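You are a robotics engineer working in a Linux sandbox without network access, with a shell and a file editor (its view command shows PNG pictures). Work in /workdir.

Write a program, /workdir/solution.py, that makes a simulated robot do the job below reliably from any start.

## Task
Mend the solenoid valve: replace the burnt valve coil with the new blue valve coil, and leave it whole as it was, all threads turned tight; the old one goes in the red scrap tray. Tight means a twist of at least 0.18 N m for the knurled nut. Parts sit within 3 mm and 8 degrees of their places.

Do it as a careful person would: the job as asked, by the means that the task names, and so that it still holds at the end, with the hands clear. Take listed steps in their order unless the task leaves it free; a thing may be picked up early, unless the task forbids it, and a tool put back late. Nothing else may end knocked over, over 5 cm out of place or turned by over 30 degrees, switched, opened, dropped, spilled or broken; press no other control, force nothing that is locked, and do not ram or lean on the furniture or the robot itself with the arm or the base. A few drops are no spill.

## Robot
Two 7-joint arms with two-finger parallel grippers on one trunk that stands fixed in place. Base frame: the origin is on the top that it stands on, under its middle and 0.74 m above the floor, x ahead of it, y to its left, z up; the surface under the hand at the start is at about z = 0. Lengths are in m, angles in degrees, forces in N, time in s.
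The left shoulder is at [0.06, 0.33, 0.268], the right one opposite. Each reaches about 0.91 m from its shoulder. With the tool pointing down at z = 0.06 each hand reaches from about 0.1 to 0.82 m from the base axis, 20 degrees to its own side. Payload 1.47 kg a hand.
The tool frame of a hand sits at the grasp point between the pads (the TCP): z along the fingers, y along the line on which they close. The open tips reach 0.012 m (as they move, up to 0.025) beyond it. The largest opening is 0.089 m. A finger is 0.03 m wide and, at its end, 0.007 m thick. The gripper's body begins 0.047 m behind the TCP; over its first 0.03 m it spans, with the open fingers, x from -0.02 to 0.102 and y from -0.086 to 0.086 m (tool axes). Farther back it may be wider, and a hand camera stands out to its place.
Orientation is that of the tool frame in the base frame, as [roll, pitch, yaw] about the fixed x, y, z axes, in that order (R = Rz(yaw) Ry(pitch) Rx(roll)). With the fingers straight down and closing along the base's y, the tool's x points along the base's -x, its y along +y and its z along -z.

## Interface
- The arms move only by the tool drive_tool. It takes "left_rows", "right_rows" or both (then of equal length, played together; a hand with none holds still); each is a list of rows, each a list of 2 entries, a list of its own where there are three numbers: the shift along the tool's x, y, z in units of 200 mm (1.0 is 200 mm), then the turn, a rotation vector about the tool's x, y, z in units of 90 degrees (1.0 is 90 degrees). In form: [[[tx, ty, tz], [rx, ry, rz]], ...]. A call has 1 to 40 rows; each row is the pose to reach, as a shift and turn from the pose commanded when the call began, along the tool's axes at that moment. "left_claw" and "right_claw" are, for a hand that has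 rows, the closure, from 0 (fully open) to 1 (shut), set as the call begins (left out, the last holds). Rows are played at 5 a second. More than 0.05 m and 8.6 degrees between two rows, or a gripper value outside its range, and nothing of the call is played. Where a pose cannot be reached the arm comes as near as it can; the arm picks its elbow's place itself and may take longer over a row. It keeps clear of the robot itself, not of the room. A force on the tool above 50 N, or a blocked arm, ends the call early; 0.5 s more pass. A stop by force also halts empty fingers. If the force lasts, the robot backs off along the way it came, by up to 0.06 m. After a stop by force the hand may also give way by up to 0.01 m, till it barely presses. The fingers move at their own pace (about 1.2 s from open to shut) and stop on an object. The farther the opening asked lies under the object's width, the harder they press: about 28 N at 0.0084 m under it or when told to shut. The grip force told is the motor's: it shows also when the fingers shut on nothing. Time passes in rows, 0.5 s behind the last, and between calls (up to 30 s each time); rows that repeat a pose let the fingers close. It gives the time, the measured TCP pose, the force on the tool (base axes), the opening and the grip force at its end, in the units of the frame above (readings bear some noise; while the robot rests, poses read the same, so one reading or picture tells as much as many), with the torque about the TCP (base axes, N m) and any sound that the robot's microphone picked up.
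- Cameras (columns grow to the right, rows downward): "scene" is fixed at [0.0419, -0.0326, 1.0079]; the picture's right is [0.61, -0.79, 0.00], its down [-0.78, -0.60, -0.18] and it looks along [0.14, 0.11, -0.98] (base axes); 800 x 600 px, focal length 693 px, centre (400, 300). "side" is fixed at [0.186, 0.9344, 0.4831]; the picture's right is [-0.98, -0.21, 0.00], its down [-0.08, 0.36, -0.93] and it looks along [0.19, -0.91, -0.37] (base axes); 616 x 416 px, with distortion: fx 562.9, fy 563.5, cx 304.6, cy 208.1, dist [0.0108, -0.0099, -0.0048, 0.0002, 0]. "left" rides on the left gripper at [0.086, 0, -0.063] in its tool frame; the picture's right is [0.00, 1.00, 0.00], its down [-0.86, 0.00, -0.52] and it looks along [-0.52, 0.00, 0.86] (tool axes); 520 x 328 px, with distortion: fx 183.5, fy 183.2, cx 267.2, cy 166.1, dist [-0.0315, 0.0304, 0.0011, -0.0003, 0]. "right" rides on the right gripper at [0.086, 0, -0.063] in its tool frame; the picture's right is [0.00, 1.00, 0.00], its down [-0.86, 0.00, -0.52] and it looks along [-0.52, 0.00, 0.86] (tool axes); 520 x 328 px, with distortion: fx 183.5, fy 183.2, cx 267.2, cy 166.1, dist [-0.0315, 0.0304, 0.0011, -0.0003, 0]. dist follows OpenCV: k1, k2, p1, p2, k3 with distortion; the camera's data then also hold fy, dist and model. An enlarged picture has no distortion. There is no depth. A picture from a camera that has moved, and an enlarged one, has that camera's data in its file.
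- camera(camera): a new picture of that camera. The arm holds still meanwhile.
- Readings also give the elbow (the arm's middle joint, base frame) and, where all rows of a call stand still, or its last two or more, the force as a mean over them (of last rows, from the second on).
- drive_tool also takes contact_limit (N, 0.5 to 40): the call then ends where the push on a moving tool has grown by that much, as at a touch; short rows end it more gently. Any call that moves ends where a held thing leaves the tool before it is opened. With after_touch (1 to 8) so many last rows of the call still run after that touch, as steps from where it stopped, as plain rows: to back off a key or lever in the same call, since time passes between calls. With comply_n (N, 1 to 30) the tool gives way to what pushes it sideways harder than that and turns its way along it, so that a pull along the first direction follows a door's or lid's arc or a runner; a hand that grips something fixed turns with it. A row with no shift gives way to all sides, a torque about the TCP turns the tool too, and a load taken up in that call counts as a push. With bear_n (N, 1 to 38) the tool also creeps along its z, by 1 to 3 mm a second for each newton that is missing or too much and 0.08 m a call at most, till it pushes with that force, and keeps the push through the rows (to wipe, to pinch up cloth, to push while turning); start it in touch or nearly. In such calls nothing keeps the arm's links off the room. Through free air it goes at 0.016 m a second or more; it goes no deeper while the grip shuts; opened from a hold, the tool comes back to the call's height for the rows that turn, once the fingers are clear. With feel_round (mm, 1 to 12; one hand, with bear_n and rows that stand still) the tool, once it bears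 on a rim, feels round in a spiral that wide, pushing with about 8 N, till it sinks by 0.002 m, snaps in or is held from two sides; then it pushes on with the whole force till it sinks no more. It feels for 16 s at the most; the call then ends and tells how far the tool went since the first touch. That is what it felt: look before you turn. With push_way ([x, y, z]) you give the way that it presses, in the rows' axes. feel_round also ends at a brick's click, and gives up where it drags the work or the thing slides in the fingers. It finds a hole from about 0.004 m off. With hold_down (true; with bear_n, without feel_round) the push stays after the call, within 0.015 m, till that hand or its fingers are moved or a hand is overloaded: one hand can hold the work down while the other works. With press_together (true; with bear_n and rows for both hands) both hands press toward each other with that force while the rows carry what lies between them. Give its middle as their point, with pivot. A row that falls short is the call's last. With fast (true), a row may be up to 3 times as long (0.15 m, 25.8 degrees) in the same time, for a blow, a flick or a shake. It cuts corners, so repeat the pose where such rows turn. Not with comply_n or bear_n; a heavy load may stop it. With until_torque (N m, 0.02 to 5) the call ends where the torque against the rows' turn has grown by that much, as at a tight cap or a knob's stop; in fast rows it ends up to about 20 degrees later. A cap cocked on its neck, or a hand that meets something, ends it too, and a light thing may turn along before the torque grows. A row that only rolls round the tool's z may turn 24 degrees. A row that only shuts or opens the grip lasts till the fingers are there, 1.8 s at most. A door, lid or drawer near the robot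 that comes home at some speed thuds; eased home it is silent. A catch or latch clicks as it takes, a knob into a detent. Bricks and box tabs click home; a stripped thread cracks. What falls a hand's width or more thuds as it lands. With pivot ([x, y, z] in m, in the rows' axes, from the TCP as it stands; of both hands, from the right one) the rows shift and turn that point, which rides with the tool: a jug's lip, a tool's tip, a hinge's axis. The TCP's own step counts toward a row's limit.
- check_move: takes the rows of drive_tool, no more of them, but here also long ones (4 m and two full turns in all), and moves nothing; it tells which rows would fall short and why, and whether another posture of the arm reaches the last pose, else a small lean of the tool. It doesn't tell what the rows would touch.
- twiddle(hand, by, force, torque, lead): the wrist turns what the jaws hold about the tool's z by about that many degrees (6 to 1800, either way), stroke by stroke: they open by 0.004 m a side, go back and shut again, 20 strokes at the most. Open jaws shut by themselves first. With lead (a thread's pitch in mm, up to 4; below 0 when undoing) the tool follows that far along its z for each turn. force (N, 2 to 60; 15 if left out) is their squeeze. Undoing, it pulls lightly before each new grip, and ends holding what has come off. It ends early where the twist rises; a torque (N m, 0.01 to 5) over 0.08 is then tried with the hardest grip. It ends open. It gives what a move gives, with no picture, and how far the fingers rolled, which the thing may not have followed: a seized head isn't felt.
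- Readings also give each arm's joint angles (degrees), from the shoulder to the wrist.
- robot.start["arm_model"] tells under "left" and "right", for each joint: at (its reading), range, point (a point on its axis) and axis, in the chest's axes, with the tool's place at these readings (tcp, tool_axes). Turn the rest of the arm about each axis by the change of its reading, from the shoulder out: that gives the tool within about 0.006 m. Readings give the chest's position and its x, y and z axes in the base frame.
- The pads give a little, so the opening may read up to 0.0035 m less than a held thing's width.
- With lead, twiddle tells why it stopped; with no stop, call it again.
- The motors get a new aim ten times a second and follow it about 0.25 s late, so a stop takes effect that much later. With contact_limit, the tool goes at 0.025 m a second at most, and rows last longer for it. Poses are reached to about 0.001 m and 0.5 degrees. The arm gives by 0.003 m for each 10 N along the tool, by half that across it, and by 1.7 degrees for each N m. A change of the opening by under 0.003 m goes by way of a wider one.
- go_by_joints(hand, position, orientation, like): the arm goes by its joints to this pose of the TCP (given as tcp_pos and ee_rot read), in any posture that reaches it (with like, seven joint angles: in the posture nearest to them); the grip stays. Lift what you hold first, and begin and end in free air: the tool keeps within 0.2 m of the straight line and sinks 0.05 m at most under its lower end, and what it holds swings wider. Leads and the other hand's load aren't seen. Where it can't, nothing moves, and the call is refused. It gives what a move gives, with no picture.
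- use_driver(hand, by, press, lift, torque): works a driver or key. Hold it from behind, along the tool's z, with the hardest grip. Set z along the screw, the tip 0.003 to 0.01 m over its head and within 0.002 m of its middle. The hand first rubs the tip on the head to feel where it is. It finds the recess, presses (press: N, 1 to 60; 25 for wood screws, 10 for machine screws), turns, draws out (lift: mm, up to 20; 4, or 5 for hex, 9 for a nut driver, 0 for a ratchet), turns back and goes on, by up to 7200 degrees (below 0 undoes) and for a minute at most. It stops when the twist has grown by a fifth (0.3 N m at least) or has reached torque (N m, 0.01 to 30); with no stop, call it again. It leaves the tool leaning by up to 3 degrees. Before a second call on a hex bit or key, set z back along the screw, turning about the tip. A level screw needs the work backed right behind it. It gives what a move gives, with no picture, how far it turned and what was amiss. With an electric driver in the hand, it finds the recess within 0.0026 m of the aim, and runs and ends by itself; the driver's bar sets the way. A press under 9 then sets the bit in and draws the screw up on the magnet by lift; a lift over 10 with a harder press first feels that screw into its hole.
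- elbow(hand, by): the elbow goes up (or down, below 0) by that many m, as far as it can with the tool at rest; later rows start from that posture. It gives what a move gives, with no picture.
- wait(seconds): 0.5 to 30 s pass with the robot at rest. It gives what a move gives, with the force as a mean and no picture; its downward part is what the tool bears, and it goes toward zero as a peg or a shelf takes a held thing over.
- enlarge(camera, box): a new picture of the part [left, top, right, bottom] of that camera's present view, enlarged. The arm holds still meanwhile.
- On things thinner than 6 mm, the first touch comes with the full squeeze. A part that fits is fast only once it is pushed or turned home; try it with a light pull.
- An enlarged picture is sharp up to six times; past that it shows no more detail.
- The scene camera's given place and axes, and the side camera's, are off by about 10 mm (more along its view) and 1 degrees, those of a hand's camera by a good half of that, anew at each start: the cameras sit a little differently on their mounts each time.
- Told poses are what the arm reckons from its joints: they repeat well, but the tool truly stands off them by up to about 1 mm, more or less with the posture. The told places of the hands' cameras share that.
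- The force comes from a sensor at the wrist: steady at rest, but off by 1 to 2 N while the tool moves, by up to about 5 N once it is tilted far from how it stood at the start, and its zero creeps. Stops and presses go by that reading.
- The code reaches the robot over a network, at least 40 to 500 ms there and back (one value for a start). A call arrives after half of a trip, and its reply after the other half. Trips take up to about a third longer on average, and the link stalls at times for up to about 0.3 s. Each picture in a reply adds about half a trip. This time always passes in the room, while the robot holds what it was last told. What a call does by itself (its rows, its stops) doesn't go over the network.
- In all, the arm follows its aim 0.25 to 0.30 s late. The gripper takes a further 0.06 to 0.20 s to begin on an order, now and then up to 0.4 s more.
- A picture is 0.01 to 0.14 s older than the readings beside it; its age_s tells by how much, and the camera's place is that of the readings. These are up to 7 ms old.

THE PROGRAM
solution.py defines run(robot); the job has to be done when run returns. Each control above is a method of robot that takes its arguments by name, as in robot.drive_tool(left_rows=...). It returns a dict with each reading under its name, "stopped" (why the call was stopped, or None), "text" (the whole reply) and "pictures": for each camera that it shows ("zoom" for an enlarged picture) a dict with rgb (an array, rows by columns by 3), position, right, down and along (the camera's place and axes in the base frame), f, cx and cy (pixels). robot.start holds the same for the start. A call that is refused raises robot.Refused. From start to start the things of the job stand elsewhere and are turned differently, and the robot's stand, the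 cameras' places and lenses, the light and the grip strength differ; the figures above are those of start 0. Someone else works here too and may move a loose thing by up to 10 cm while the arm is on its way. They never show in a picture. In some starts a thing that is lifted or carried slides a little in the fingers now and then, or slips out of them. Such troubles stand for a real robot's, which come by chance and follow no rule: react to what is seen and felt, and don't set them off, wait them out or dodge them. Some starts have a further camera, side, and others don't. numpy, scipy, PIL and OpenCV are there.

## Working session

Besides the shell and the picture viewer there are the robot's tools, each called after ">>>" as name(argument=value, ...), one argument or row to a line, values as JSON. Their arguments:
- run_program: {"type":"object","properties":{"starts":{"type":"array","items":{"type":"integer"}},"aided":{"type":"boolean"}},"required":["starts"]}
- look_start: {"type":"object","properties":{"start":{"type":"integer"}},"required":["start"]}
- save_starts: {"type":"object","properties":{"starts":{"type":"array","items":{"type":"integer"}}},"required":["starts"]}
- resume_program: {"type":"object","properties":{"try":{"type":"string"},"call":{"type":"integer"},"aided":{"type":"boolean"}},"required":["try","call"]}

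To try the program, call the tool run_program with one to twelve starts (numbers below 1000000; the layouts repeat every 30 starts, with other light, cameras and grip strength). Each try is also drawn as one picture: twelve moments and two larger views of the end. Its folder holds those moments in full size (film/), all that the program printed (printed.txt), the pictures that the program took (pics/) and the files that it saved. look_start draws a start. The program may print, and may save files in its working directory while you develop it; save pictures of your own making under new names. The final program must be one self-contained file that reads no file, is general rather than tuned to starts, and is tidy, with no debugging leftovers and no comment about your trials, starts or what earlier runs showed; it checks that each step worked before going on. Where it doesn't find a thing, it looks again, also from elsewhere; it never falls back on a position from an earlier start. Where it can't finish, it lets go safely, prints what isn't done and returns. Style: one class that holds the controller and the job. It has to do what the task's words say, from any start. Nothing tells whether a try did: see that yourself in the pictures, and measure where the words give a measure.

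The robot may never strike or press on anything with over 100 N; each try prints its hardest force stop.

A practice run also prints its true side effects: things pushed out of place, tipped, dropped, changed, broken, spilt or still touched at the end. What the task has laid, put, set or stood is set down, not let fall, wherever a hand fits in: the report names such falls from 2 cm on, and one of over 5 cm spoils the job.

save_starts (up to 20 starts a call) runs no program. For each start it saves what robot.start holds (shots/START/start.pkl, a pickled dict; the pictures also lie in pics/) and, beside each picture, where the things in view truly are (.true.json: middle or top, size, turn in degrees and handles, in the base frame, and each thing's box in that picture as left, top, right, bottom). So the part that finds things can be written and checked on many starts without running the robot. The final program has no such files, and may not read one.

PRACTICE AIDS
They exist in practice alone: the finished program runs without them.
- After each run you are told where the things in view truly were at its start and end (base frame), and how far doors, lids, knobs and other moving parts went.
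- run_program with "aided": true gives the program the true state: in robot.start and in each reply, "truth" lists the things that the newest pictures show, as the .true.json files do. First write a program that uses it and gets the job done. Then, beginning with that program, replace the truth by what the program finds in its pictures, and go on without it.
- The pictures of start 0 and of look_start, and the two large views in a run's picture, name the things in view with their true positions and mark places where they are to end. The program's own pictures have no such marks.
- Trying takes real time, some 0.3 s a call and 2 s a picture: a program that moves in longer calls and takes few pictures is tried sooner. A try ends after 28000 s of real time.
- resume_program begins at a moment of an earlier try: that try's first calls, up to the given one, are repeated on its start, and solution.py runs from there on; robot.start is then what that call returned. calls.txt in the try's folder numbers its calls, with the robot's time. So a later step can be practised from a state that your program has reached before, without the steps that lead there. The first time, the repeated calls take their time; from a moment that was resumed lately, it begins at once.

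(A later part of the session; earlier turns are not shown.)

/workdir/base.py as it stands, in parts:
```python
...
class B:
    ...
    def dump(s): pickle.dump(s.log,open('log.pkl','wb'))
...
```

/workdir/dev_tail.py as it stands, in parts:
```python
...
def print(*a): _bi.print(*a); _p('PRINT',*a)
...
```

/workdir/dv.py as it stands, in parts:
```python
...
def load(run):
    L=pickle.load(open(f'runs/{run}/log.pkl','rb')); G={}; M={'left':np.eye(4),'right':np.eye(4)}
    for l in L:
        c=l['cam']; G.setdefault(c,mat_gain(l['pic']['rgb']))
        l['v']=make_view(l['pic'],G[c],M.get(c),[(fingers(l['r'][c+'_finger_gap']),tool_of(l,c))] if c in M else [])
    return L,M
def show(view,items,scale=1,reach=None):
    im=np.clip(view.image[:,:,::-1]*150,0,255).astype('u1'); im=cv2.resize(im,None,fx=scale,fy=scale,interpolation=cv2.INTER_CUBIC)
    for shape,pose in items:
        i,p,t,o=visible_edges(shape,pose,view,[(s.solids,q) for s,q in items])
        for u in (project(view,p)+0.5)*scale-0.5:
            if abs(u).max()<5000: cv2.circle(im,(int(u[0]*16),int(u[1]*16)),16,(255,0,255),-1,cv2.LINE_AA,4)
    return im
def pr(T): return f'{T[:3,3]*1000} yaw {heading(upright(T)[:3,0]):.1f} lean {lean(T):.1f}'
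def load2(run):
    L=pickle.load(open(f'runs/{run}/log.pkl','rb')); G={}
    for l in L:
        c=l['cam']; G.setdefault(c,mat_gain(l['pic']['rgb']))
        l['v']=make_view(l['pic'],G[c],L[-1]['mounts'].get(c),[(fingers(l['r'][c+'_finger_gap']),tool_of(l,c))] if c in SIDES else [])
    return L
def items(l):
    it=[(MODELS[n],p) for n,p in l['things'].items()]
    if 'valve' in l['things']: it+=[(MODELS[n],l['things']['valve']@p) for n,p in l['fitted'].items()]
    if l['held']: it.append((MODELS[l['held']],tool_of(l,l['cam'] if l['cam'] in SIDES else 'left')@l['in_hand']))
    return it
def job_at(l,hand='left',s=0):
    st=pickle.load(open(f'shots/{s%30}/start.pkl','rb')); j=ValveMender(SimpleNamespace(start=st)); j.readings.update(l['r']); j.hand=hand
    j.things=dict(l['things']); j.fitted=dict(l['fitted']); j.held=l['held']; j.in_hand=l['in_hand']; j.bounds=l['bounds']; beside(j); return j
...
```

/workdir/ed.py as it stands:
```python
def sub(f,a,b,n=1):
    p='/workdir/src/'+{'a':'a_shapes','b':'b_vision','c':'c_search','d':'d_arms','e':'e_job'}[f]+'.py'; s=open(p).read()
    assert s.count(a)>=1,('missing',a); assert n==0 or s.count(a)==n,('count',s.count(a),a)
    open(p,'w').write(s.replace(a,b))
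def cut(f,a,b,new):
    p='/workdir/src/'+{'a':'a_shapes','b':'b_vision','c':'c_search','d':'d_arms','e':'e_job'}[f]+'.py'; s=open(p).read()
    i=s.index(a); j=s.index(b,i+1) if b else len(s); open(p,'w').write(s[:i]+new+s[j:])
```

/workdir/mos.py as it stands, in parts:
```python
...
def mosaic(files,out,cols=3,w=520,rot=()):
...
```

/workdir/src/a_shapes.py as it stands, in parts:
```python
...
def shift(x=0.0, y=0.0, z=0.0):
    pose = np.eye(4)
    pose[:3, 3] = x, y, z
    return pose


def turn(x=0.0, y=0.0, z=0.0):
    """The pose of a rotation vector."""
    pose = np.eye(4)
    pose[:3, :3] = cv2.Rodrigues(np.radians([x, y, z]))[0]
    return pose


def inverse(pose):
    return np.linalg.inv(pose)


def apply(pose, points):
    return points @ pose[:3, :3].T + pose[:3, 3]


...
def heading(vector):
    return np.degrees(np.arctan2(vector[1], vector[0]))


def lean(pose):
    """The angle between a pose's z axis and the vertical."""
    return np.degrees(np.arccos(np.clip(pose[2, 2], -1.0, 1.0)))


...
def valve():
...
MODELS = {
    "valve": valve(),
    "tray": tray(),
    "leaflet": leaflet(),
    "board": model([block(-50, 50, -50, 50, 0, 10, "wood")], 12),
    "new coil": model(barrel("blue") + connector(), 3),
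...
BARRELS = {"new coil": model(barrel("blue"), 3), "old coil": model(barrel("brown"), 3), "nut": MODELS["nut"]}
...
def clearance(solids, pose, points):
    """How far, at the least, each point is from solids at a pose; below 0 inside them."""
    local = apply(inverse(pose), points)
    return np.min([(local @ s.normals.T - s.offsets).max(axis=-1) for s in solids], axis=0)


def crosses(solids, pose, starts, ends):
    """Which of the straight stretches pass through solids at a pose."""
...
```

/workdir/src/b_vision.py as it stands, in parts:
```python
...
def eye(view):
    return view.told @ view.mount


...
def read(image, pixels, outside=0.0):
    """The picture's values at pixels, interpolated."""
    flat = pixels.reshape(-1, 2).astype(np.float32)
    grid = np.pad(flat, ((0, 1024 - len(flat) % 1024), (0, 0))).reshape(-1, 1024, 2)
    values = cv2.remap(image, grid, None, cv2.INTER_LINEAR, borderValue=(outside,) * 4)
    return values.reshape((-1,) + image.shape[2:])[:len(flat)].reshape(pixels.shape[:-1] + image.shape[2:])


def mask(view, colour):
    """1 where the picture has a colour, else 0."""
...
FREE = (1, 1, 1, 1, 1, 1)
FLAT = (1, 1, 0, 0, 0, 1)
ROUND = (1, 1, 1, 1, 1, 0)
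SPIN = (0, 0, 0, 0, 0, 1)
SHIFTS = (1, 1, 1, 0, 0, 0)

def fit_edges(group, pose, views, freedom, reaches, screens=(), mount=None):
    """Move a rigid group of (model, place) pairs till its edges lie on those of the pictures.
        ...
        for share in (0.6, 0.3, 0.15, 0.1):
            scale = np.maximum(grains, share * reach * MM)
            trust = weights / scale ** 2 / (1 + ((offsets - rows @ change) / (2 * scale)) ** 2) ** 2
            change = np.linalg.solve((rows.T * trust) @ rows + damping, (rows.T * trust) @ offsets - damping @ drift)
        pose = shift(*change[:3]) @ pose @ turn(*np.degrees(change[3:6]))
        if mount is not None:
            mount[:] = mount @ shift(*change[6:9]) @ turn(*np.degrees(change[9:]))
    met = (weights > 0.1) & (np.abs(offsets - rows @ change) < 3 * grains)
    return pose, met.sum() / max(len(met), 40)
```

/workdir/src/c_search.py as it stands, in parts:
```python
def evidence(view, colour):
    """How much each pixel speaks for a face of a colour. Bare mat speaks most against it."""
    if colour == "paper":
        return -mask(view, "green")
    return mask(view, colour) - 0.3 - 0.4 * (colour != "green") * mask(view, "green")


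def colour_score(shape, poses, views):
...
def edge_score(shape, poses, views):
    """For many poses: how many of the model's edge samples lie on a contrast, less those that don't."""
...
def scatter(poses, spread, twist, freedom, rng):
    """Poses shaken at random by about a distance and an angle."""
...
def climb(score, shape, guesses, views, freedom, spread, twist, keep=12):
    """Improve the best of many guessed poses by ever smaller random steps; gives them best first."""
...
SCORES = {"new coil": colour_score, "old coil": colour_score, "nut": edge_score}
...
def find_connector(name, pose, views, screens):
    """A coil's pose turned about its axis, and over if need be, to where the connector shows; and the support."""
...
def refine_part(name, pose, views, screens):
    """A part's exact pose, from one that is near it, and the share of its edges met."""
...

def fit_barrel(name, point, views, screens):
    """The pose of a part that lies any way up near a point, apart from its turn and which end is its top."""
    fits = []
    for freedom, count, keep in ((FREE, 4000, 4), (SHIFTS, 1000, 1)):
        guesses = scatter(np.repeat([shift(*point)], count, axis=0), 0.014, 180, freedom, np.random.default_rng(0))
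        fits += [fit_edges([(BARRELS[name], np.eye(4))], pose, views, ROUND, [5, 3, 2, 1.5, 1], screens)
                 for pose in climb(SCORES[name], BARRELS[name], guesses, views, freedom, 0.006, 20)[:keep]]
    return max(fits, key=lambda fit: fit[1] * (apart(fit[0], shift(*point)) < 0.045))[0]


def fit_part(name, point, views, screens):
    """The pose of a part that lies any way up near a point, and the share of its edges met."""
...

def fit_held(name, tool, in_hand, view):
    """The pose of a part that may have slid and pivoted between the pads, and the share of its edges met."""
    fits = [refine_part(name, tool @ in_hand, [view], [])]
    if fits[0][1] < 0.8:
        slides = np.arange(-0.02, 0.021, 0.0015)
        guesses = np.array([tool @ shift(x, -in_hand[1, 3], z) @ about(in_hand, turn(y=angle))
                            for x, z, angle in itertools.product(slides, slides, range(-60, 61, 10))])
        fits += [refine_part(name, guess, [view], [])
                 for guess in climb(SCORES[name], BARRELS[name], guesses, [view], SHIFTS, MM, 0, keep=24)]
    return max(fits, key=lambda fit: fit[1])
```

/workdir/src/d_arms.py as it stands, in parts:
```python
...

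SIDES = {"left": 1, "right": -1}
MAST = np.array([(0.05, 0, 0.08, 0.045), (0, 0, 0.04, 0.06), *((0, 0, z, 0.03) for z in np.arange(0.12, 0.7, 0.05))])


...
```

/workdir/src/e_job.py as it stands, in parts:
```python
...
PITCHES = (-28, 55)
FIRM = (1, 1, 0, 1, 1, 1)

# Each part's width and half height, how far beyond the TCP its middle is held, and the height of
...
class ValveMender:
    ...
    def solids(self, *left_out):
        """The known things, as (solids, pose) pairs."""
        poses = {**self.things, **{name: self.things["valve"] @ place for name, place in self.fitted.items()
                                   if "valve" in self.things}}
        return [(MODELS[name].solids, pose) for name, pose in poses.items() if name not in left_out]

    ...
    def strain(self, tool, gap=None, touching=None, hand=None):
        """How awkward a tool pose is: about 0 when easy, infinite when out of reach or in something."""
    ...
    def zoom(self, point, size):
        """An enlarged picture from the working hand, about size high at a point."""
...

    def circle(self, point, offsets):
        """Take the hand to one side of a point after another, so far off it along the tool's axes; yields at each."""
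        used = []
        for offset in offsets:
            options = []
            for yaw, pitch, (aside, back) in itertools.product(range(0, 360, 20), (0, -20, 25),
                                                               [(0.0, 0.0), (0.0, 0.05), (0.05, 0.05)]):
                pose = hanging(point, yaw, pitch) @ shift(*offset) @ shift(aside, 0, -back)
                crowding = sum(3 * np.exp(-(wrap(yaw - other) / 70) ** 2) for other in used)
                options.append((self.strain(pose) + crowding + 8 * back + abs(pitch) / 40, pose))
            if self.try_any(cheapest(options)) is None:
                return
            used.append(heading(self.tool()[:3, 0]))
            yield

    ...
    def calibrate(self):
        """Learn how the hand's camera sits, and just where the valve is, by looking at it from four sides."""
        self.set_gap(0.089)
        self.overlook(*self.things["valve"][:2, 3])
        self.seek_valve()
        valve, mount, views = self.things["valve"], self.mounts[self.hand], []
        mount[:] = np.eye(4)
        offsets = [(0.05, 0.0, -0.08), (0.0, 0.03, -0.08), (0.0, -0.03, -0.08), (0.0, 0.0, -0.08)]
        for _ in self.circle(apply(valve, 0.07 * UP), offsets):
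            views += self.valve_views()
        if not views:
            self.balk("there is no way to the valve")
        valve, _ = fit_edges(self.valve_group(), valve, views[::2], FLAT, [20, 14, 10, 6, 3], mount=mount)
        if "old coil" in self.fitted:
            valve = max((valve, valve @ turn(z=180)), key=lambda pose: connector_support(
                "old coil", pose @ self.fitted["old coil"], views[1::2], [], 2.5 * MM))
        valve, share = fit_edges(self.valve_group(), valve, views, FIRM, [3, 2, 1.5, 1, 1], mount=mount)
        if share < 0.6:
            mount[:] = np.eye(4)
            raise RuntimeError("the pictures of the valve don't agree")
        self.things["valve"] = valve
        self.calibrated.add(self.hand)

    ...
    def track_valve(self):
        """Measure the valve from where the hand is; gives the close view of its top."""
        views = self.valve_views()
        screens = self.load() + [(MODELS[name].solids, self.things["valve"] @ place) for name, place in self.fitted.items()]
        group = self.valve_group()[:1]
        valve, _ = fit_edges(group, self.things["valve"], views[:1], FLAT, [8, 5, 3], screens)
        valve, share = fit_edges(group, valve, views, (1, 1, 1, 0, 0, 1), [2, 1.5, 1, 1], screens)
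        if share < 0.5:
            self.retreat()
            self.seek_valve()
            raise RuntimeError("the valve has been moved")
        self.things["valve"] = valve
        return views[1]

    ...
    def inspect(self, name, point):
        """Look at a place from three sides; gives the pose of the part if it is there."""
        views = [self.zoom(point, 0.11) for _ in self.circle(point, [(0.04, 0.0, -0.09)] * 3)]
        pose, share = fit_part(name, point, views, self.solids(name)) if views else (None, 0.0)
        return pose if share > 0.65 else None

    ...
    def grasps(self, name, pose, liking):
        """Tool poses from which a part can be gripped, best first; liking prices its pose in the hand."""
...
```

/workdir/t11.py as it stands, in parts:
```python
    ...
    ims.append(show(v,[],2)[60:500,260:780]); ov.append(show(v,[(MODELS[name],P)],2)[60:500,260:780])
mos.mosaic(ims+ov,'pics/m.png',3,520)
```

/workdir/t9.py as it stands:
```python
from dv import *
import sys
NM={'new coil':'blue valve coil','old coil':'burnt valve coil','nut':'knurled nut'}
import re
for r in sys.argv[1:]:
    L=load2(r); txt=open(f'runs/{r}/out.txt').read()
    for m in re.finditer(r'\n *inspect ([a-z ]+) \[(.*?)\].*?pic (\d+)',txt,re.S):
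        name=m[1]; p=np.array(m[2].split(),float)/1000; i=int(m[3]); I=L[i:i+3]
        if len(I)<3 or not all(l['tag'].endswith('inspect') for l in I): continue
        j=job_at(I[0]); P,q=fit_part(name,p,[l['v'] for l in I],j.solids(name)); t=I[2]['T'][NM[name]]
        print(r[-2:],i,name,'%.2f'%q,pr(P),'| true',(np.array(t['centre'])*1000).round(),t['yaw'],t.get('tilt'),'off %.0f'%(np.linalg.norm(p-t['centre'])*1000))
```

```bash
cd /workdir && cat > mkset.py <<'E'
from dv import *
import sys,re,os
NM={'new coil':'blue valve coil','old coil':'burnt valve coil','nut':'knurled nut'}
os.makedirs('set',exist_ok=True)
for r in sys.argv[1:]:
    L=load2(r); txt=open(f'runs/{r}/out.txt').read(); seen=[]
    for m in re.finditer(r'\n *inspect ([a-z ]+) \[(.*?)\].*?pic (\d+)',txt,re.S):
        name=m[1]; p=np.array(m[2].split(),float)/1000; i=int(m[3]); I=L[i:i+3]
        if len(I)<3 or not all(l['tag'].endswith('inspect') for l in I): continue
        t=I[2]['T'][NM[name]]
        key=np.r_[p,t['centre']]
        if any(np.linalg.norm(key-k)<0.012 for k in seen): continue
        seen.append(key)
        pickle.dump(dict(name=name,p=p,views=[l['v'] for l in I],things=I[0]['things'],fitted=I[0]['fitted'],t=t,l={k:v for k,v in I[0].items() if k not in('v','pic')},hand=I[0]['cam'],s=int(r.split('start')[1])),open(f'set/{r.split("start")[1]}_{i}.pkl','wb'))
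E
python3 mkset.py 013_start86 013_start70 013_start73 013_start64 013_start65 013_start75; ls set | wc -l; du -sh set
cat > sv.py <<'E'
from dv import *
import sys
ims=[]
for a in sys.argv[2:]:
    d=pickle.load(open(f'set/{a}.pkl','rb'))
    for v in d['views']:
        im=show(v,[],1)
        if sys.argv[1]!='0':
            m=mask(v,sys.argv[1]); e=cv2.morphologyEx(m,cv2.MORPH_GRADIENT,np.ones((2,2)))>0; im[e]=(0,255,255)
        cv2.putText(im,a,(3,20),0,0.7,(0,255,255),2); ims.append(im)
mos.mosaic(ims,'pics/m.png',3,420)
E
python3 sv.py blue 86_68 70_55 73_78 75_48
```

```text
109
638M	set
```

View /workdir/pics/m.png

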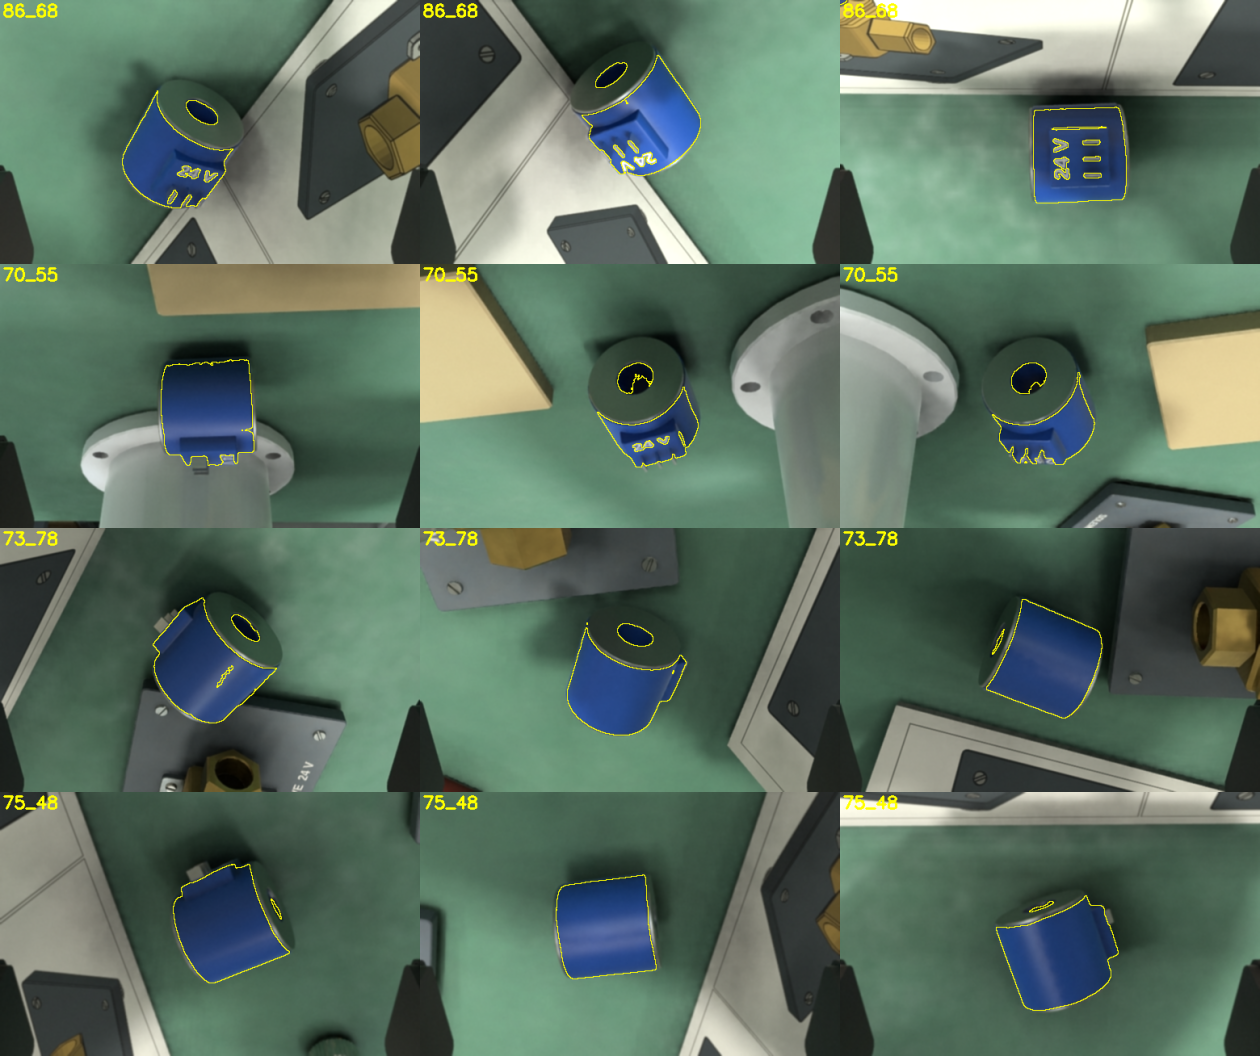

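```bash
cd /workdir && cat > t14.py <<'E'
from dv import *
import sys,glob
from multiprocessing import Pool
cv2.setNumThreads(1)
def one(f):
    d=pickle.load(open(f,'rb')); j=job_at(d['l'],d['hand'],d['s']); name=d['name']; t=d['t']; t0=time.time()
    P,q=fit_part(name,d['p'],d['views'],j.solids(name))
    err=np.linalg.norm(P[:3,3]-t['centre'])*1000; off=np.linalg.norm(d['p']-t['centre'])*1000; dl=abs(lean(P)-t['tilt'])
    good=err<7 and dl<6
    pts=apply(P,MODELS[name].edges.point); pen={n:-clearance(MODELS[n].solids,p,pts).min()*1000 for n,p in j.things.items() if n!=name}; pen['mat']=-pts[:,2].min()*1000
    w=max(pen,key=pen.get)
    return f[4:-4],name,q,good,off,err,dl,t['tilt'],w,pen[w],time.time()-t0
F=[f for f in sorted(glob.glob('set/*.pkl')) if len(sys.argv)<2 or f[4:-4] in sys.argv[1:] or pickle.load(open(f,'rb'))['name'] in sys.argv[1:]]
R=Pool(2).map(one,F,1)
for r in R:
    n,name,q,good,off=r[:5]
    kind='FALSE' if q>0.55 and not good else 'MISS' if off<40 and not(good and q>0.65) else 'low' if good and 0<q<0.82 else 'pen' if good and r[9]>2.5 else ''
    if kind: print(kind,n,name,'q%.2f off%.0f err%.0f dl%.0f tilt%s %s pen%.1f'%(q,*r[4:10]))
print(len(R),'good',sum(r[3] and r[2]>0.65 for r in R),'t',np.mean([r[-1] for r in R]))
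E
python3 - <<'E'
from ed import *
sub('c','''    if colour == "paper":
        return -mask(view, "green")
''','''    if colour == "paper":
        return -mask(view, "green")
    if colour == "cap":
        return 0.4 * mask(view, "cap") - 0.6 * (mask(view, "blue") + mask(view, "brown"))
''')
sub('c','''Bare mat speaks most against it."""''','''Bare mat speaks against all but a cap, which mirrors it."""''')
E
time OMP_NUM_THREADS=1 python3 t14.py
```

```text
FALSE 64_99 nut q0.77 off14 err9 dl10 tilt134 mat pen9.2
FALSE 65_100 nut q0.71 off64 err91 dl3 tilt0 mat pen4.6
FALSE 65_113 nut q0.72 off62 err87 dl27 tilt0 valve pen11.9
FALSE 65_117 nut q0.80 off87 err88 dl22 tilt0 valve pen12.2
FALSE 65_60 new coil q0.65 off143 err173 dl58 tilt0 leaflet pen23.6
pen 65_76 new coil q0.93 off20 err4 dl0 tilt0 nut pen5.0
FALSE 70_279 nut q0.74 off62 err95 dl103 tilt180 valve pen10.9
FALSE 70_282 nut q0.90 off94 err99 dl77 tilt180 valve pen3.8
FALSE 70_285 nut q0.98 off99 err105 dl79 tilt180 mat pen9.7
FALSE 73_156 nut q0.78 off21 err62 dl23 tilt47 valve pen12.6
FALSE 73_170 nut q0.58 off77 err77 dl26 tilt180 mat pen9.6
FALSE 75_163 nut q0.90 off154 err198 dl30 tilt90 mat pen8.6
FALSE 75_166 nut q0.88 off198 err208 dl69 tilt90 valve pen13.7
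FALSE 75_169 nut q0.81 off208 err189 dl26 tilt90 valve pen7.5
FALSE 75_172 nut q0.78 off198 err230 dl10 tilt90 valve pen11.7
FALSE 75_175 nut q0.62 off231 err229 dl57 tilt90 valve pen12.1
low 75_48 new coil q0.69 off9 err3 dl3 tilt90 mat pen0.7
low 75_78 new coil q0.79 off4 err4 dl0 tilt0 mat pen-0.5
109 good 57 t 2.031241885019005
real	1m51.775s
user	3m34.384s
sys	0m6.544s
```

```bash
cd /workdir && python3 - <<'E'
from ed import *
cut('c','def fit_barrel(','def fit_held(','''def plausible(name, poses, point, valve):
    """Which of a part's poses are near a point, and sunk neither in the bench nor in the valve."""
    rims = BARRELS[name].edges.point[::5] @ poses[:, :3, :3].transpose(0, 2, 1) + poses[:, None, :3, 3]
    depth = -np.minimum(rims[..., 2], clearance(MODELS["valve"].solids, valve, rims)).min(axis=1)
    return (depth < 0.003) & (np.linalg.norm(poses[:, :3, 3] - point, axis=1) < 0.045)


def fit_barrel(name, point, views, screens, valve):
    """The pose of a part that lies any way up near a point, apart from its turn and which end is its top."""
    fits = []
    for freedom, count, keep in ((FREE, 5000, 4), (SHIFTS, 1500, 1)):
        guesses = scatter(np.repeat([shift(*point)], count, axis=0), 0.014, 180, freedom, np.random.default_rng(0))
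        guesses = np.array([shift(*point), *guesses[plausible(name, guesses, point, valve)]])
        fits += [fit_edges([(BARRELS[name], np.eye(4))], pose, views, ROUND, [5, 3, 2, 1.5, 1], screens)
                 for pose in climb(SCORES[name], BARRELS[name], guesses, views, freedom, 0.006, 20)[:keep]]
    poses, shares = map(np.array, zip(*fits))
    return poses[(shares * plausible(name, poses, point, valve)).argmax()]


def fit_part(name, point, views, screens, valve):
    """The pose of a part that lies any way up near a point, and the share of its edges met."""
    pose = fit_barrel(name, point, views, screens, valve)
    if name == "nut":
        ways = [pose, pose @ shift(z=0.004) @ turn(x=180)]
    else:
        ways = [find_connector(name, pose, views, screens)[0]]
    poses, shares = map(np.array, zip(*(refine_part(name, way, views, screens) for way in ways)))
    shares *= plausible(name, poses, point, valve)
    return poses[shares.argmax()], shares.max()


''')
sub('b','max(len(met), 40)','max(len(met), 40 * len(views))')
sub('e','''        pose, share = fit_part(name, point, views, self.solids(name)) if views else (None, 0.0)
''','''        if not views:
            return None
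        pose, share = fit_part(name, point, views, self.solids(name), self.things["valve"])
''')
E
sed -i "s/j.solids(name))/j.solids(name),j.things['valve'])/" t14.py t9.py; cat ed.py; time OMP_NUM_THREADS=1 python3 t14.py
```

```text
def sub(f,a,b,n=1):
    p='/workdir/src/'+{'a':'a_shapes','b':'b_vision','c':'c_search','d':'d_arms','e':'e_job'}[f]+'.py'; s=open(p).read()
    assert s.count(a)>=1,('missing',a); assert n==0 or s.count(a)==n,('count',s.count(a),a)
    open(p,'w').write(s.replace(a,b))
def cut(f,a,b,new):
    p='/workdir/src/'+{'a':'a_shapes','b':'b_vision','c':'c_search','d':'d_arms','e':'e_job'}[f]+'.py'; s=open(p).read()
    i=s.index(a); j=s.index(b,i+1) if b else len(s); open(p,'w').write(s[:i]+new+s[j:])
FALSE 64_99 nut q0.62 off14 err12 dl44 tilt134 new coil pen2.6
pen 65_76 new coil q0.93 off20 err4 dl0 tilt0 nut pen5.0
FALSE 70_282 nut q0.64 off94 err101 dl71 tilt180 valve pen2.1
FALSE 70_285 nut q0.64 off99 err103 dl96 tilt180 new coil pen-1.4
FALSE 70_292 nut q0.61 off12 err3 dl150 tilt180 mat pen2.0
FALSE 73_156 nut q0.61 off21 err5 dl10 tilt47 valve pen1.9
MISS 75_136 nut q0.00 off6 err2 dl123 tilt180 mat pen7.0
FALSE 75_175 nut q0.63 off231 err231 dl34 tilt90 valve pen2.3
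low 75_48 new coil q0.70 off9 err3 dl3 tilt90 mat pen8.0
low 75_78 new coil q0.80 off4 err4 dl0 tilt0 mat pen-0.5
109 good 55 t 4.681867072341639
real	4m16.881s
user	7m23.032s
sys	0m54.068s
```

```bash
cd /workdir && python3 sv.py 0 64_99 70_292 73_156 75_136
```

```text
(no output)
```

View /workdir/pics/m.png

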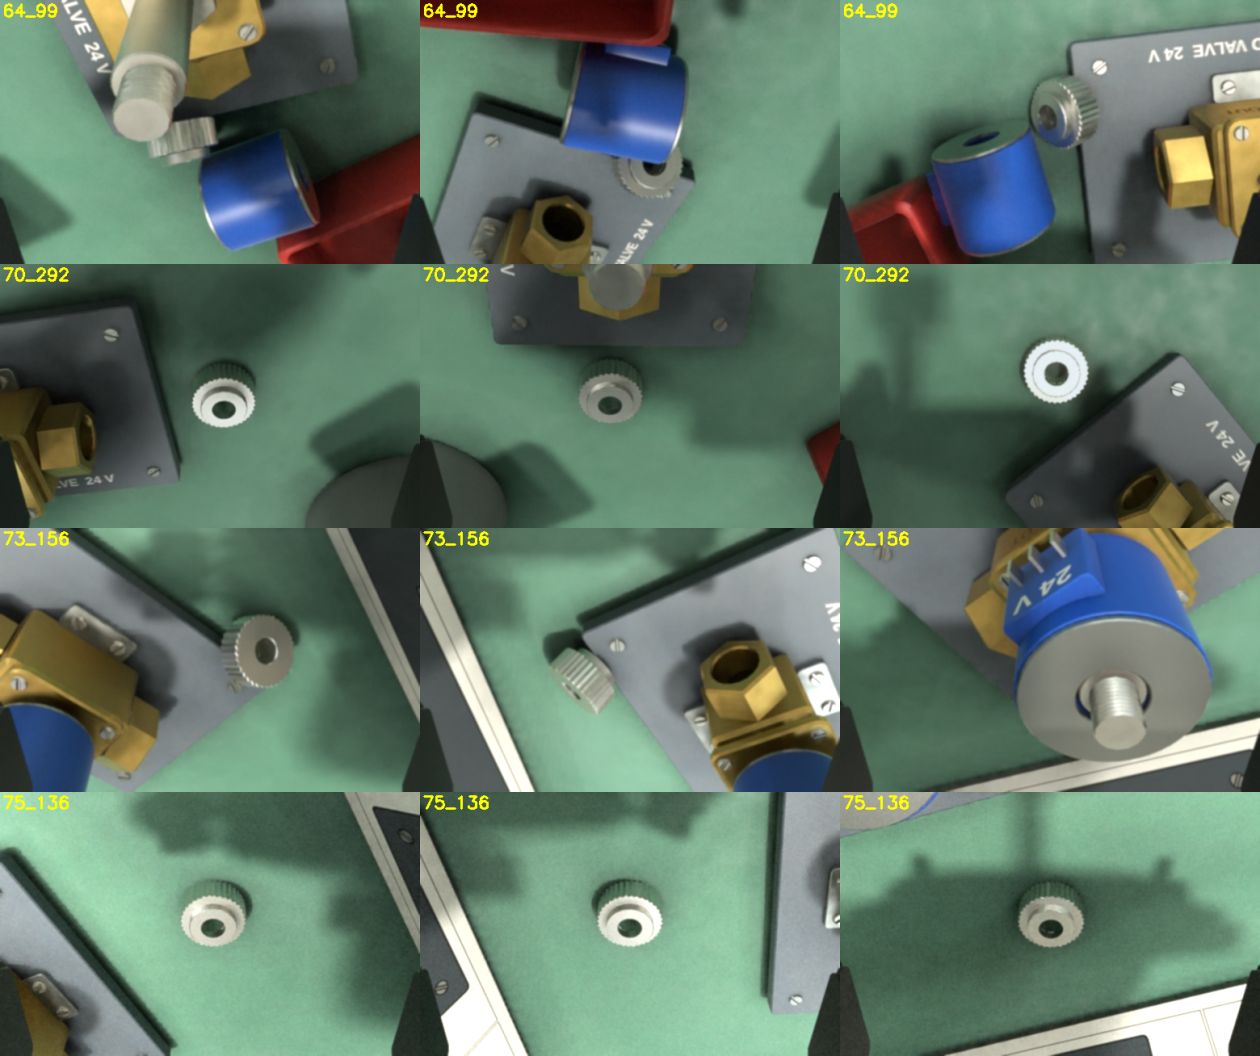

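```bash
cd /workdir && python3 - <<'E'
from ed import *
cut('c','def plausible(','def fit_part(','''def rims(name, poses):
    """For many poses: points on a part's edges."""
    return BARRELS[name].edges.point[::5] @ poses[:, :3, :3].transpose(0, 2, 1) + poses[:, None, :3, 3]


def plausible(name, poses, point, valve):
    """Which of a part's poses are near a point, and sunk neither in the bench nor in the valve."""
    points = rims(name, poses)
    depth = -np.minimum(points[..., 2], clearance(MODELS["valve"].solids, valve, points)).min(axis=1)
    return (depth < 0.003) & (np.linalg.norm(poses[:, :3, 3] - point, axis=1) < 0.045)


def fit_barrel(name, point, views, screens, valve):
    """The pose of a part that lies any way up near a point, apart from its turn and which end is its top."""
    fits, rng = [], np.random.default_rng(0)
    for tilt, freedom, keep in ((0, LEVEL, 1), (180, LEVEL, 1), (90, LEVEL, 2), (0, FREE, 4)):
        guesses = scatter(np.repeat([shift(*point) @ turn(x=tilt)], 1500 * keep, axis=0), 0.014, 180, freedom, rng)
        guesses[::2, 2, 3] -= rims(name, guesses[::2])[..., 2].min(axis=1)
        fits += [fit_edges([(BARRELS[name], np.eye(4))], pose, views, ROUND, [5, 3, 2, 1.5, 1], screens)
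                 for pose in climb(SCORES[name], BARRELS[name], guesses, views, freedom, 0.006, 20)[:keep]]
    poses, shares = map(np.array, zip(*fits))
    return poses[(shares * plausible(name, poses, point, valve)).argmax()]


''')
sub('b','''FLAT = (1, 1, 0, 0, 0, 1)
''','''FLAT = (1, 1, 0, 0, 0, 1)
FIRM = (1, 1, 0, 1, 1, 1)
LEVEL = (1, 1, 1, 0, 0, 1)
''')
sub('e','''FIRM = (1, 1, 0, 1, 1, 1)
''','')
sub('e','(1, 1, 1, 0, 0, 1)','LEVEL')
E
time OMP_NUM_THREADS=1 python3 t14.py
```

```text
FALSE 64_99 nut q0.66 off14 err7 dl38 tilt134 valve pen1.4
pen 65_76 new coil q0.93 off20 err4 dl0 tilt0 nut pen5.0
FALSE 70_279 nut q0.66 off62 err97 dl89 tilt180 valve pen1.9
FALSE 70_282 nut q0.57 off94 err101 dl85 tilt180 valve pen2.2
MISS 73_156 nut q0.00 off21 err62 dl25 tilt47 valve pen12.1
low 75_48 new coil q0.70 off9 err3 dl3 tilt90 mat pen8.0
low 75_78 new coil q0.80 off4 err4 dl0 tilt0 mat pen-0.5
109 good 57 t 2.988200106752028
real	2m44.833s
user	5m21.803s
sys	0m2.679s
```

```bash
cd /workdir && cat > t15.py <<'E'
from dv import *
import sys
for a in sys.argv[1:]:
    d=pickle.load(open(f'set/{a}.pkl','rb')); j=job_at(d['l'],d['hand'],d['s']); name=d['name']; t=d['t']; V=d['views']; valve=j.things['valve']; point=d['p']
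    for mode in range(4):
      out=[]; t0=time.time()
      for seed in range(4):
        rng=np.random.default_rng(seed)
        g=scatter(np.repeat([shift(*point)],6000,axis=0),0.014,180,FREE,rng); g[::2,2,3]-=rims(name,g[::2])[...,2].min(axis=1)
        if mode>=1: g=g[plausible(name,g,point,valve)]
        P=climb(edge_score,BARRELS[name],g,V,FREE,0.006 if mode<3 else 0.004,20,keep=12 if mode<2 else 48)
        if mode>=1: P=P[plausible(name,P,point,valve)]
        F=[fit_edges([(BARRELS[name], np.eye(4))], p, V, ROUND, [5, 3, 2, 1.5, 1], j.solids(name)) for p in P[:4]]
        if not F: out.append('-'); continue
        p,q=max(F,key=lambda f:f[1]*plausible(name,f[0][None],point,valve)[0]); out.append('%.2f/%.0f/%.0f/%.0f'%(q,np.linalg.norm(p[:3,3]-t['centre'])*1e3,lean(p),edge_score(BARRELS[name],p[None],V)[0]))
      print(a,t['tilt'],mode,out,'%.1f'%((time.time()-t0)/4))
E
python3 t15.py 64_99 73_156 73_164
```

```text
64_99 134 0 ['0.62/10/155/32', '0.44/26/121/29', '0.67/9/150/41', '0.65/10/143/44'] 0.9
64_99 134 1 ['0.61/4/84/35', '0.57/13/92/31', '0.56/13/89/34', '0.59/8/90/35'] 1.2
64_99 134 2 ['0.93/1/134/52', '0.61/13/90/31', '0.93/1/134/53', '0.51/43/38/31'] 1.7
64_99 134 3 ['0.91/1/134/54', '0.61/12/91/37', '0.94/1/134/52', '0.58/13/90/33'] 1.7
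73_156 47 0 ['0.47/63/101/32', '0.10/80/123/27', '0.22/80/119/34', '0.00/70/135/52'] 0.8
73_156 47 1 ['0.64/2/113/5', '0.92/1/49/19', '0.90/1/49/16', '0.89/1/49/17'] 1.0
73_156 47 2 ['0.50/10/68/5', '0.92/1/49/19', '0.67/3/126/14', '0.67/3/127/14'] 1.4
73_156 47 3 ['0.50/7/67/2', '0.92/1/49/17', '0.89/1/49/19', '0.92/1/49/18'] 1.4
73_164 47 0 ['0.96/1/47/41', '0.96/1/47/42', '0.97/1/47/42', '0.97/1/47/41'] 0.9
73_164 47 1 ['0.97/1/47/40', '0.96/1/47/42', '0.97/1/47/42', '0.97/1/47/41'] 1.3
73_164 47 2 ['0.97/1/47/43', '0.97/1/47/42', '0.97/1/47/42', '0.96/1/47/43'] 1.8
73_164 47 3 ['0.96/1/47/41', '0.97/1/47/41', '0.96/1/47/42', '0.96/1/47/41'] 1.8
```

```bash
cd /workdir && python3 - <<'E'
from ed import *
cut('c','def fit_barrel(','def fit_part(','''def fit_barrel(name, point, views, screens, valve):
    """The pose of a part that lies any way up near a point, apart from its turn and which end is its top."""
    fits, rng = [(shift(*point), 0.0)], np.random.default_rng(0)
    for tilt, freedom, effort in ((0, LEVEL, 1), (180, LEVEL, 1), (90, LEVEL, 2), (0, FREE, 4)):
        guesses = scatter(np.repeat([shift(*point) @ turn(x=tilt)], 1500 * effort, axis=0), 0.014, 180, freedom, rng)
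        guesses[::2, 2, 3] -= rims(name, guesses[::2])[..., 2].min(axis=1)
        guesses = np.array([guesses[0], *guesses[plausible(name, guesses, point, valve)]])
        poses = climb(SCORES[name], BARRELS[name], guesses, views, freedom, 0.005, 20, 12 * effort)
        fits += [fit_edges([(BARRELS[name], np.eye(4))], pose, views, ROUND, [5, 3, 2, 1.5, 1], screens)
                 for pose in poses[plausible(name, poses, point, valve)][:effort]]
    poses, shares = map(np.array, zip(*fits))
    return poses[(shares * plausible(name, poses, point, valve)).argmax()]


''')
sub('c','(depth < 0.003)','(depth < 0.004)')
sub('e','return pose if share > 0.65 else None','return pose if share > 0.72 else None')
sub('e','''    def circle(self, point, offsets):
''','''    def circle(self, point, offsets, screens=()):
''')
sub('e','''                options.append((self.strain(pose) + crowding + 8 * back + abs(pitch) / 40, pose))
''','''                hidden = any(crosses(solids, at, point[None], apply(pose, LENS))[0] for solids, at in screens)
                options.append((self.strain(pose) + crowding + 4 * hidden + 8 * back + abs(pitch) / 40, pose))
''')
sub('e','''        views = [self.zoom(point, 0.11) for _ in self.circle(point, [(0.04, 0.0, -0.09)] * 3)]
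''','''        screens = self.solids(name)
        views = [self.zoom(point, 0.11) for _ in self.circle(point, [(0.04, 0.0, -0.09)] * 3, screens)]
''')
sub('e','fit_part(name, point, views, self.solids(name), self','fit_part(name, point, views, screens, self')
sub('d','''SIDES = {"left": 1, "right": -1}
''','''SIDES = {"left": 1, "right": -1}
LENS = np.array([0.086, 0.0, -0.063])
''')
E
(OMP_NUM_THREADS=1 python3 t14.py); cat > t16.py <<'E'
from dv import *
import glob
for f in sorted(glob.glob('runs/01[23]*/log.pkl')):
    L=pickle.load(open(f,'rb')); l=L[30]; o=[]
    for n,m in (('leaflet','valve leaflet'),('board','spares board'),('tray','red scrap tray')):
        if m in l['T'] and n in l['things']:
            t=l['T'][m]; e=inverse(shift(*t['centre'][:2])@turn(z=t['yaw']))@l['things'][n]; o.append('%s %s %.1f'%(n,(e[:2,3]*1000).round(),(heading(e[:3,0])+45)%90-45))
    print(f[5:16],*o,sep=' | ')
E
python3 t16.py
```

```text
FALSE 64_99 nut q0.67 off14 err2 dl67 tilt134 valve pen3.8
FALSE 65_117 nut q0.65 off87 err126 dl63 tilt0 valve pen2.8
pen 65_76 new coil q0.93 off20 err4 dl0 tilt0 nut pen5.0
FALSE 70_279 nut q0.62 off62 err97 dl89 tilt180 valve pen1.9
FALSE 70_282 nut q0.65 off94 err101 dl69 tilt180 valve pen3.9
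FALSE 70_285 nut q0.59 off99 err99 dl102 tilt180 valve pen3.9
MISS 73_156 nut q0.51 off21 err48 dl85 tilt47 valve pen4.6
FALSE 73_173 nut q0.57 off74 err67 dl126 tilt180 valve pen3.8
FALSE 75_172 nut q0.63 off198 err193 dl30 tilt90 valve pen4.0
FALSE 75_175 nut q0.65 off231 err231 dl3 tilt90 valve pen2.2
low 75_48 new coil q0.70 off9 err3 dl3 tilt90 mat pen0.6
low 75_78 new coil q0.79 off4 err4 dl0 tilt0 mat pen-0.5
109 good 57 t 7.405181932886806
012_start30 | leaflet [-11.   6.] 2.4 | board [6. 2.] 0.3 | tray [ 3. -3.] 0.4
012_start32 | leaflet [-8.  5.] 0.7 | board [3. 3.] 0.4 | tray [-3.  1.] -0.4
012_start33 | leaflet [-8.  8.] 1.3 | board [-2.  7.] -0.4 | tray [2. 5.] -0.1
012_start39 | leaflet [-6.  6.] -0.2 | board [3. 0.] 0.3 | tray [-6.  3.] -0.0
012_start56 | leaflet [-3.  8.] 0.0 | board [ 1. 12.] 0.1 | tray [-1.  2.] 0.1
012_start78 | leaflet [-3. -2.] -0.9 | board [-9. 18.] 0.5 | tray [ 5. -6.] 0.4
013_start64 | leaflet [3. 3.] 0.3 | board [-1.  9.] 0.2 | tray [4. 6.] -0.5
013_start65 | leaflet [-2. -2.] -0.1 | board [ 11. -11.] 0.6 | tray [-6. -5.] -0.5
013_start70 | leaflet [-7. -3.] -0.6 | board [-2.  3.] -0.7 | tray [0. 1.] 0.2
013_start73 | leaflet [17. -2.] -1.1 | board [3. 4.] -1.0 | tray [2. 1.] 0.6
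013_start75 | leaflet [ 3. -4.] 1.2 | board [5. 3.] -1.1 | tray [-5. -1.] 1.5
013_start86 | leaflet [-9. -1.] 0.2 | board [-0.  0.] -0.1 | tray [-4.  2.] 2.5
```

```bash
cd /workdir && cat > t17.py <<'E'
from dv import *
import sys,collections
for a in sys.argv[1:]:
    d=pickle.load(open(f'set/{a}.pkl','rb')); j=job_at(d['l'],d['hand'],d['s']); name=d['name']
    try: P=pickle.load(open(f'set/{a}.pose','rb'))
    except: 
        P,q=fit_part(name,np.array(d['t']['centre']),d['views'],j.solids(name),j.things['valve']); print(q); pickle.dump(P,open(f'set/{a}.pose','wb'))
    j.things[name]=P
    pts=apply(P,MODELS[name].edges.point); pen={n:round(clearance(MODELS[n].solids,p,pts).min()*1000) for n,p in j.things.items() if n!=name}
    o=[]
    for j.hand in SIDES:
        t0=time.time(); G=j.grasps(name,P,lambda h:0); o.append((j.hand,len(G),round(time.time()-t0,1)))
    print(a,name,pr(P),{k:v for k,v in pen.items() if v<50},o)
E
python3 t17.py 64_63 65_134 86_68 70_55 75_74 73_78 64_99 73_164 75_48
```

```text
0.8297872340425532
64_63 new coil [182.96 -57.71  20.63] yaw 18.5 lean 89.8 {'valve': 13, 'tray': -2, 'old coil': 42} [('left', 0, 0.2), ('right', 0, 0.2)]
0.967479674796748
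65_134 nut [433.87  93.94   8.4 ] yaw -102.7 lean 1.4 {'leaflet': 0, 'valve': 34} [('left', 0, 0.5), ('right', 0, 0.6)]
0.874384236453202
86_68 new coil [ 477.35 -202.62   20.35] yaw 12.7 lean 90.0 {'leaflet': 7} [('left', 3, 0.3), ('right', 3, 0.2)]
0.87146529562982
70_55 new coil [158.02 318.75  21.5 ] yaw -167.9 lean 89.3 {'board': 31} [('left', 9, 0.2), ('right', 4, 0.3)]
0.8781094527363185
75_74 new coil [ 69.82 -28.65  19.34] yaw 6.5 lean 0.2 {} [('left', 3, 0.6), ('right', 3, 0.6)]
0.8972602739726028
73_78 new coil [421.56 -49.85  20.47] yaw 57.7 lean 89.8 {'leaflet': 31, 'valve': 7} [('left', 12, 0.2), ('right', 9, 0.2)]
0.935361216730038
64_99 nut [167.95 -24.03  16.04] yaw -19.3 lean 133.8 {'valve': 0, 'tray': 43, 'new coil': 1} [('left', 0, 0.2), ('right', 0, 0.2)]
0.956
73_164 nut [439.65  11.28  13.73] yaw -32.1 lean 46.9 {'leaflet': 26, 'valve': 0} [('left', 2, 0.2), ('right', 1, 0.2)]
0.6986607142857143
75_48 new coil [398.66 213.67  19.94] yaw -6.1 lean 87.1 {'leaflet': 26} [('left', 13, 0.2), ('right', 14, 0.2)]
```

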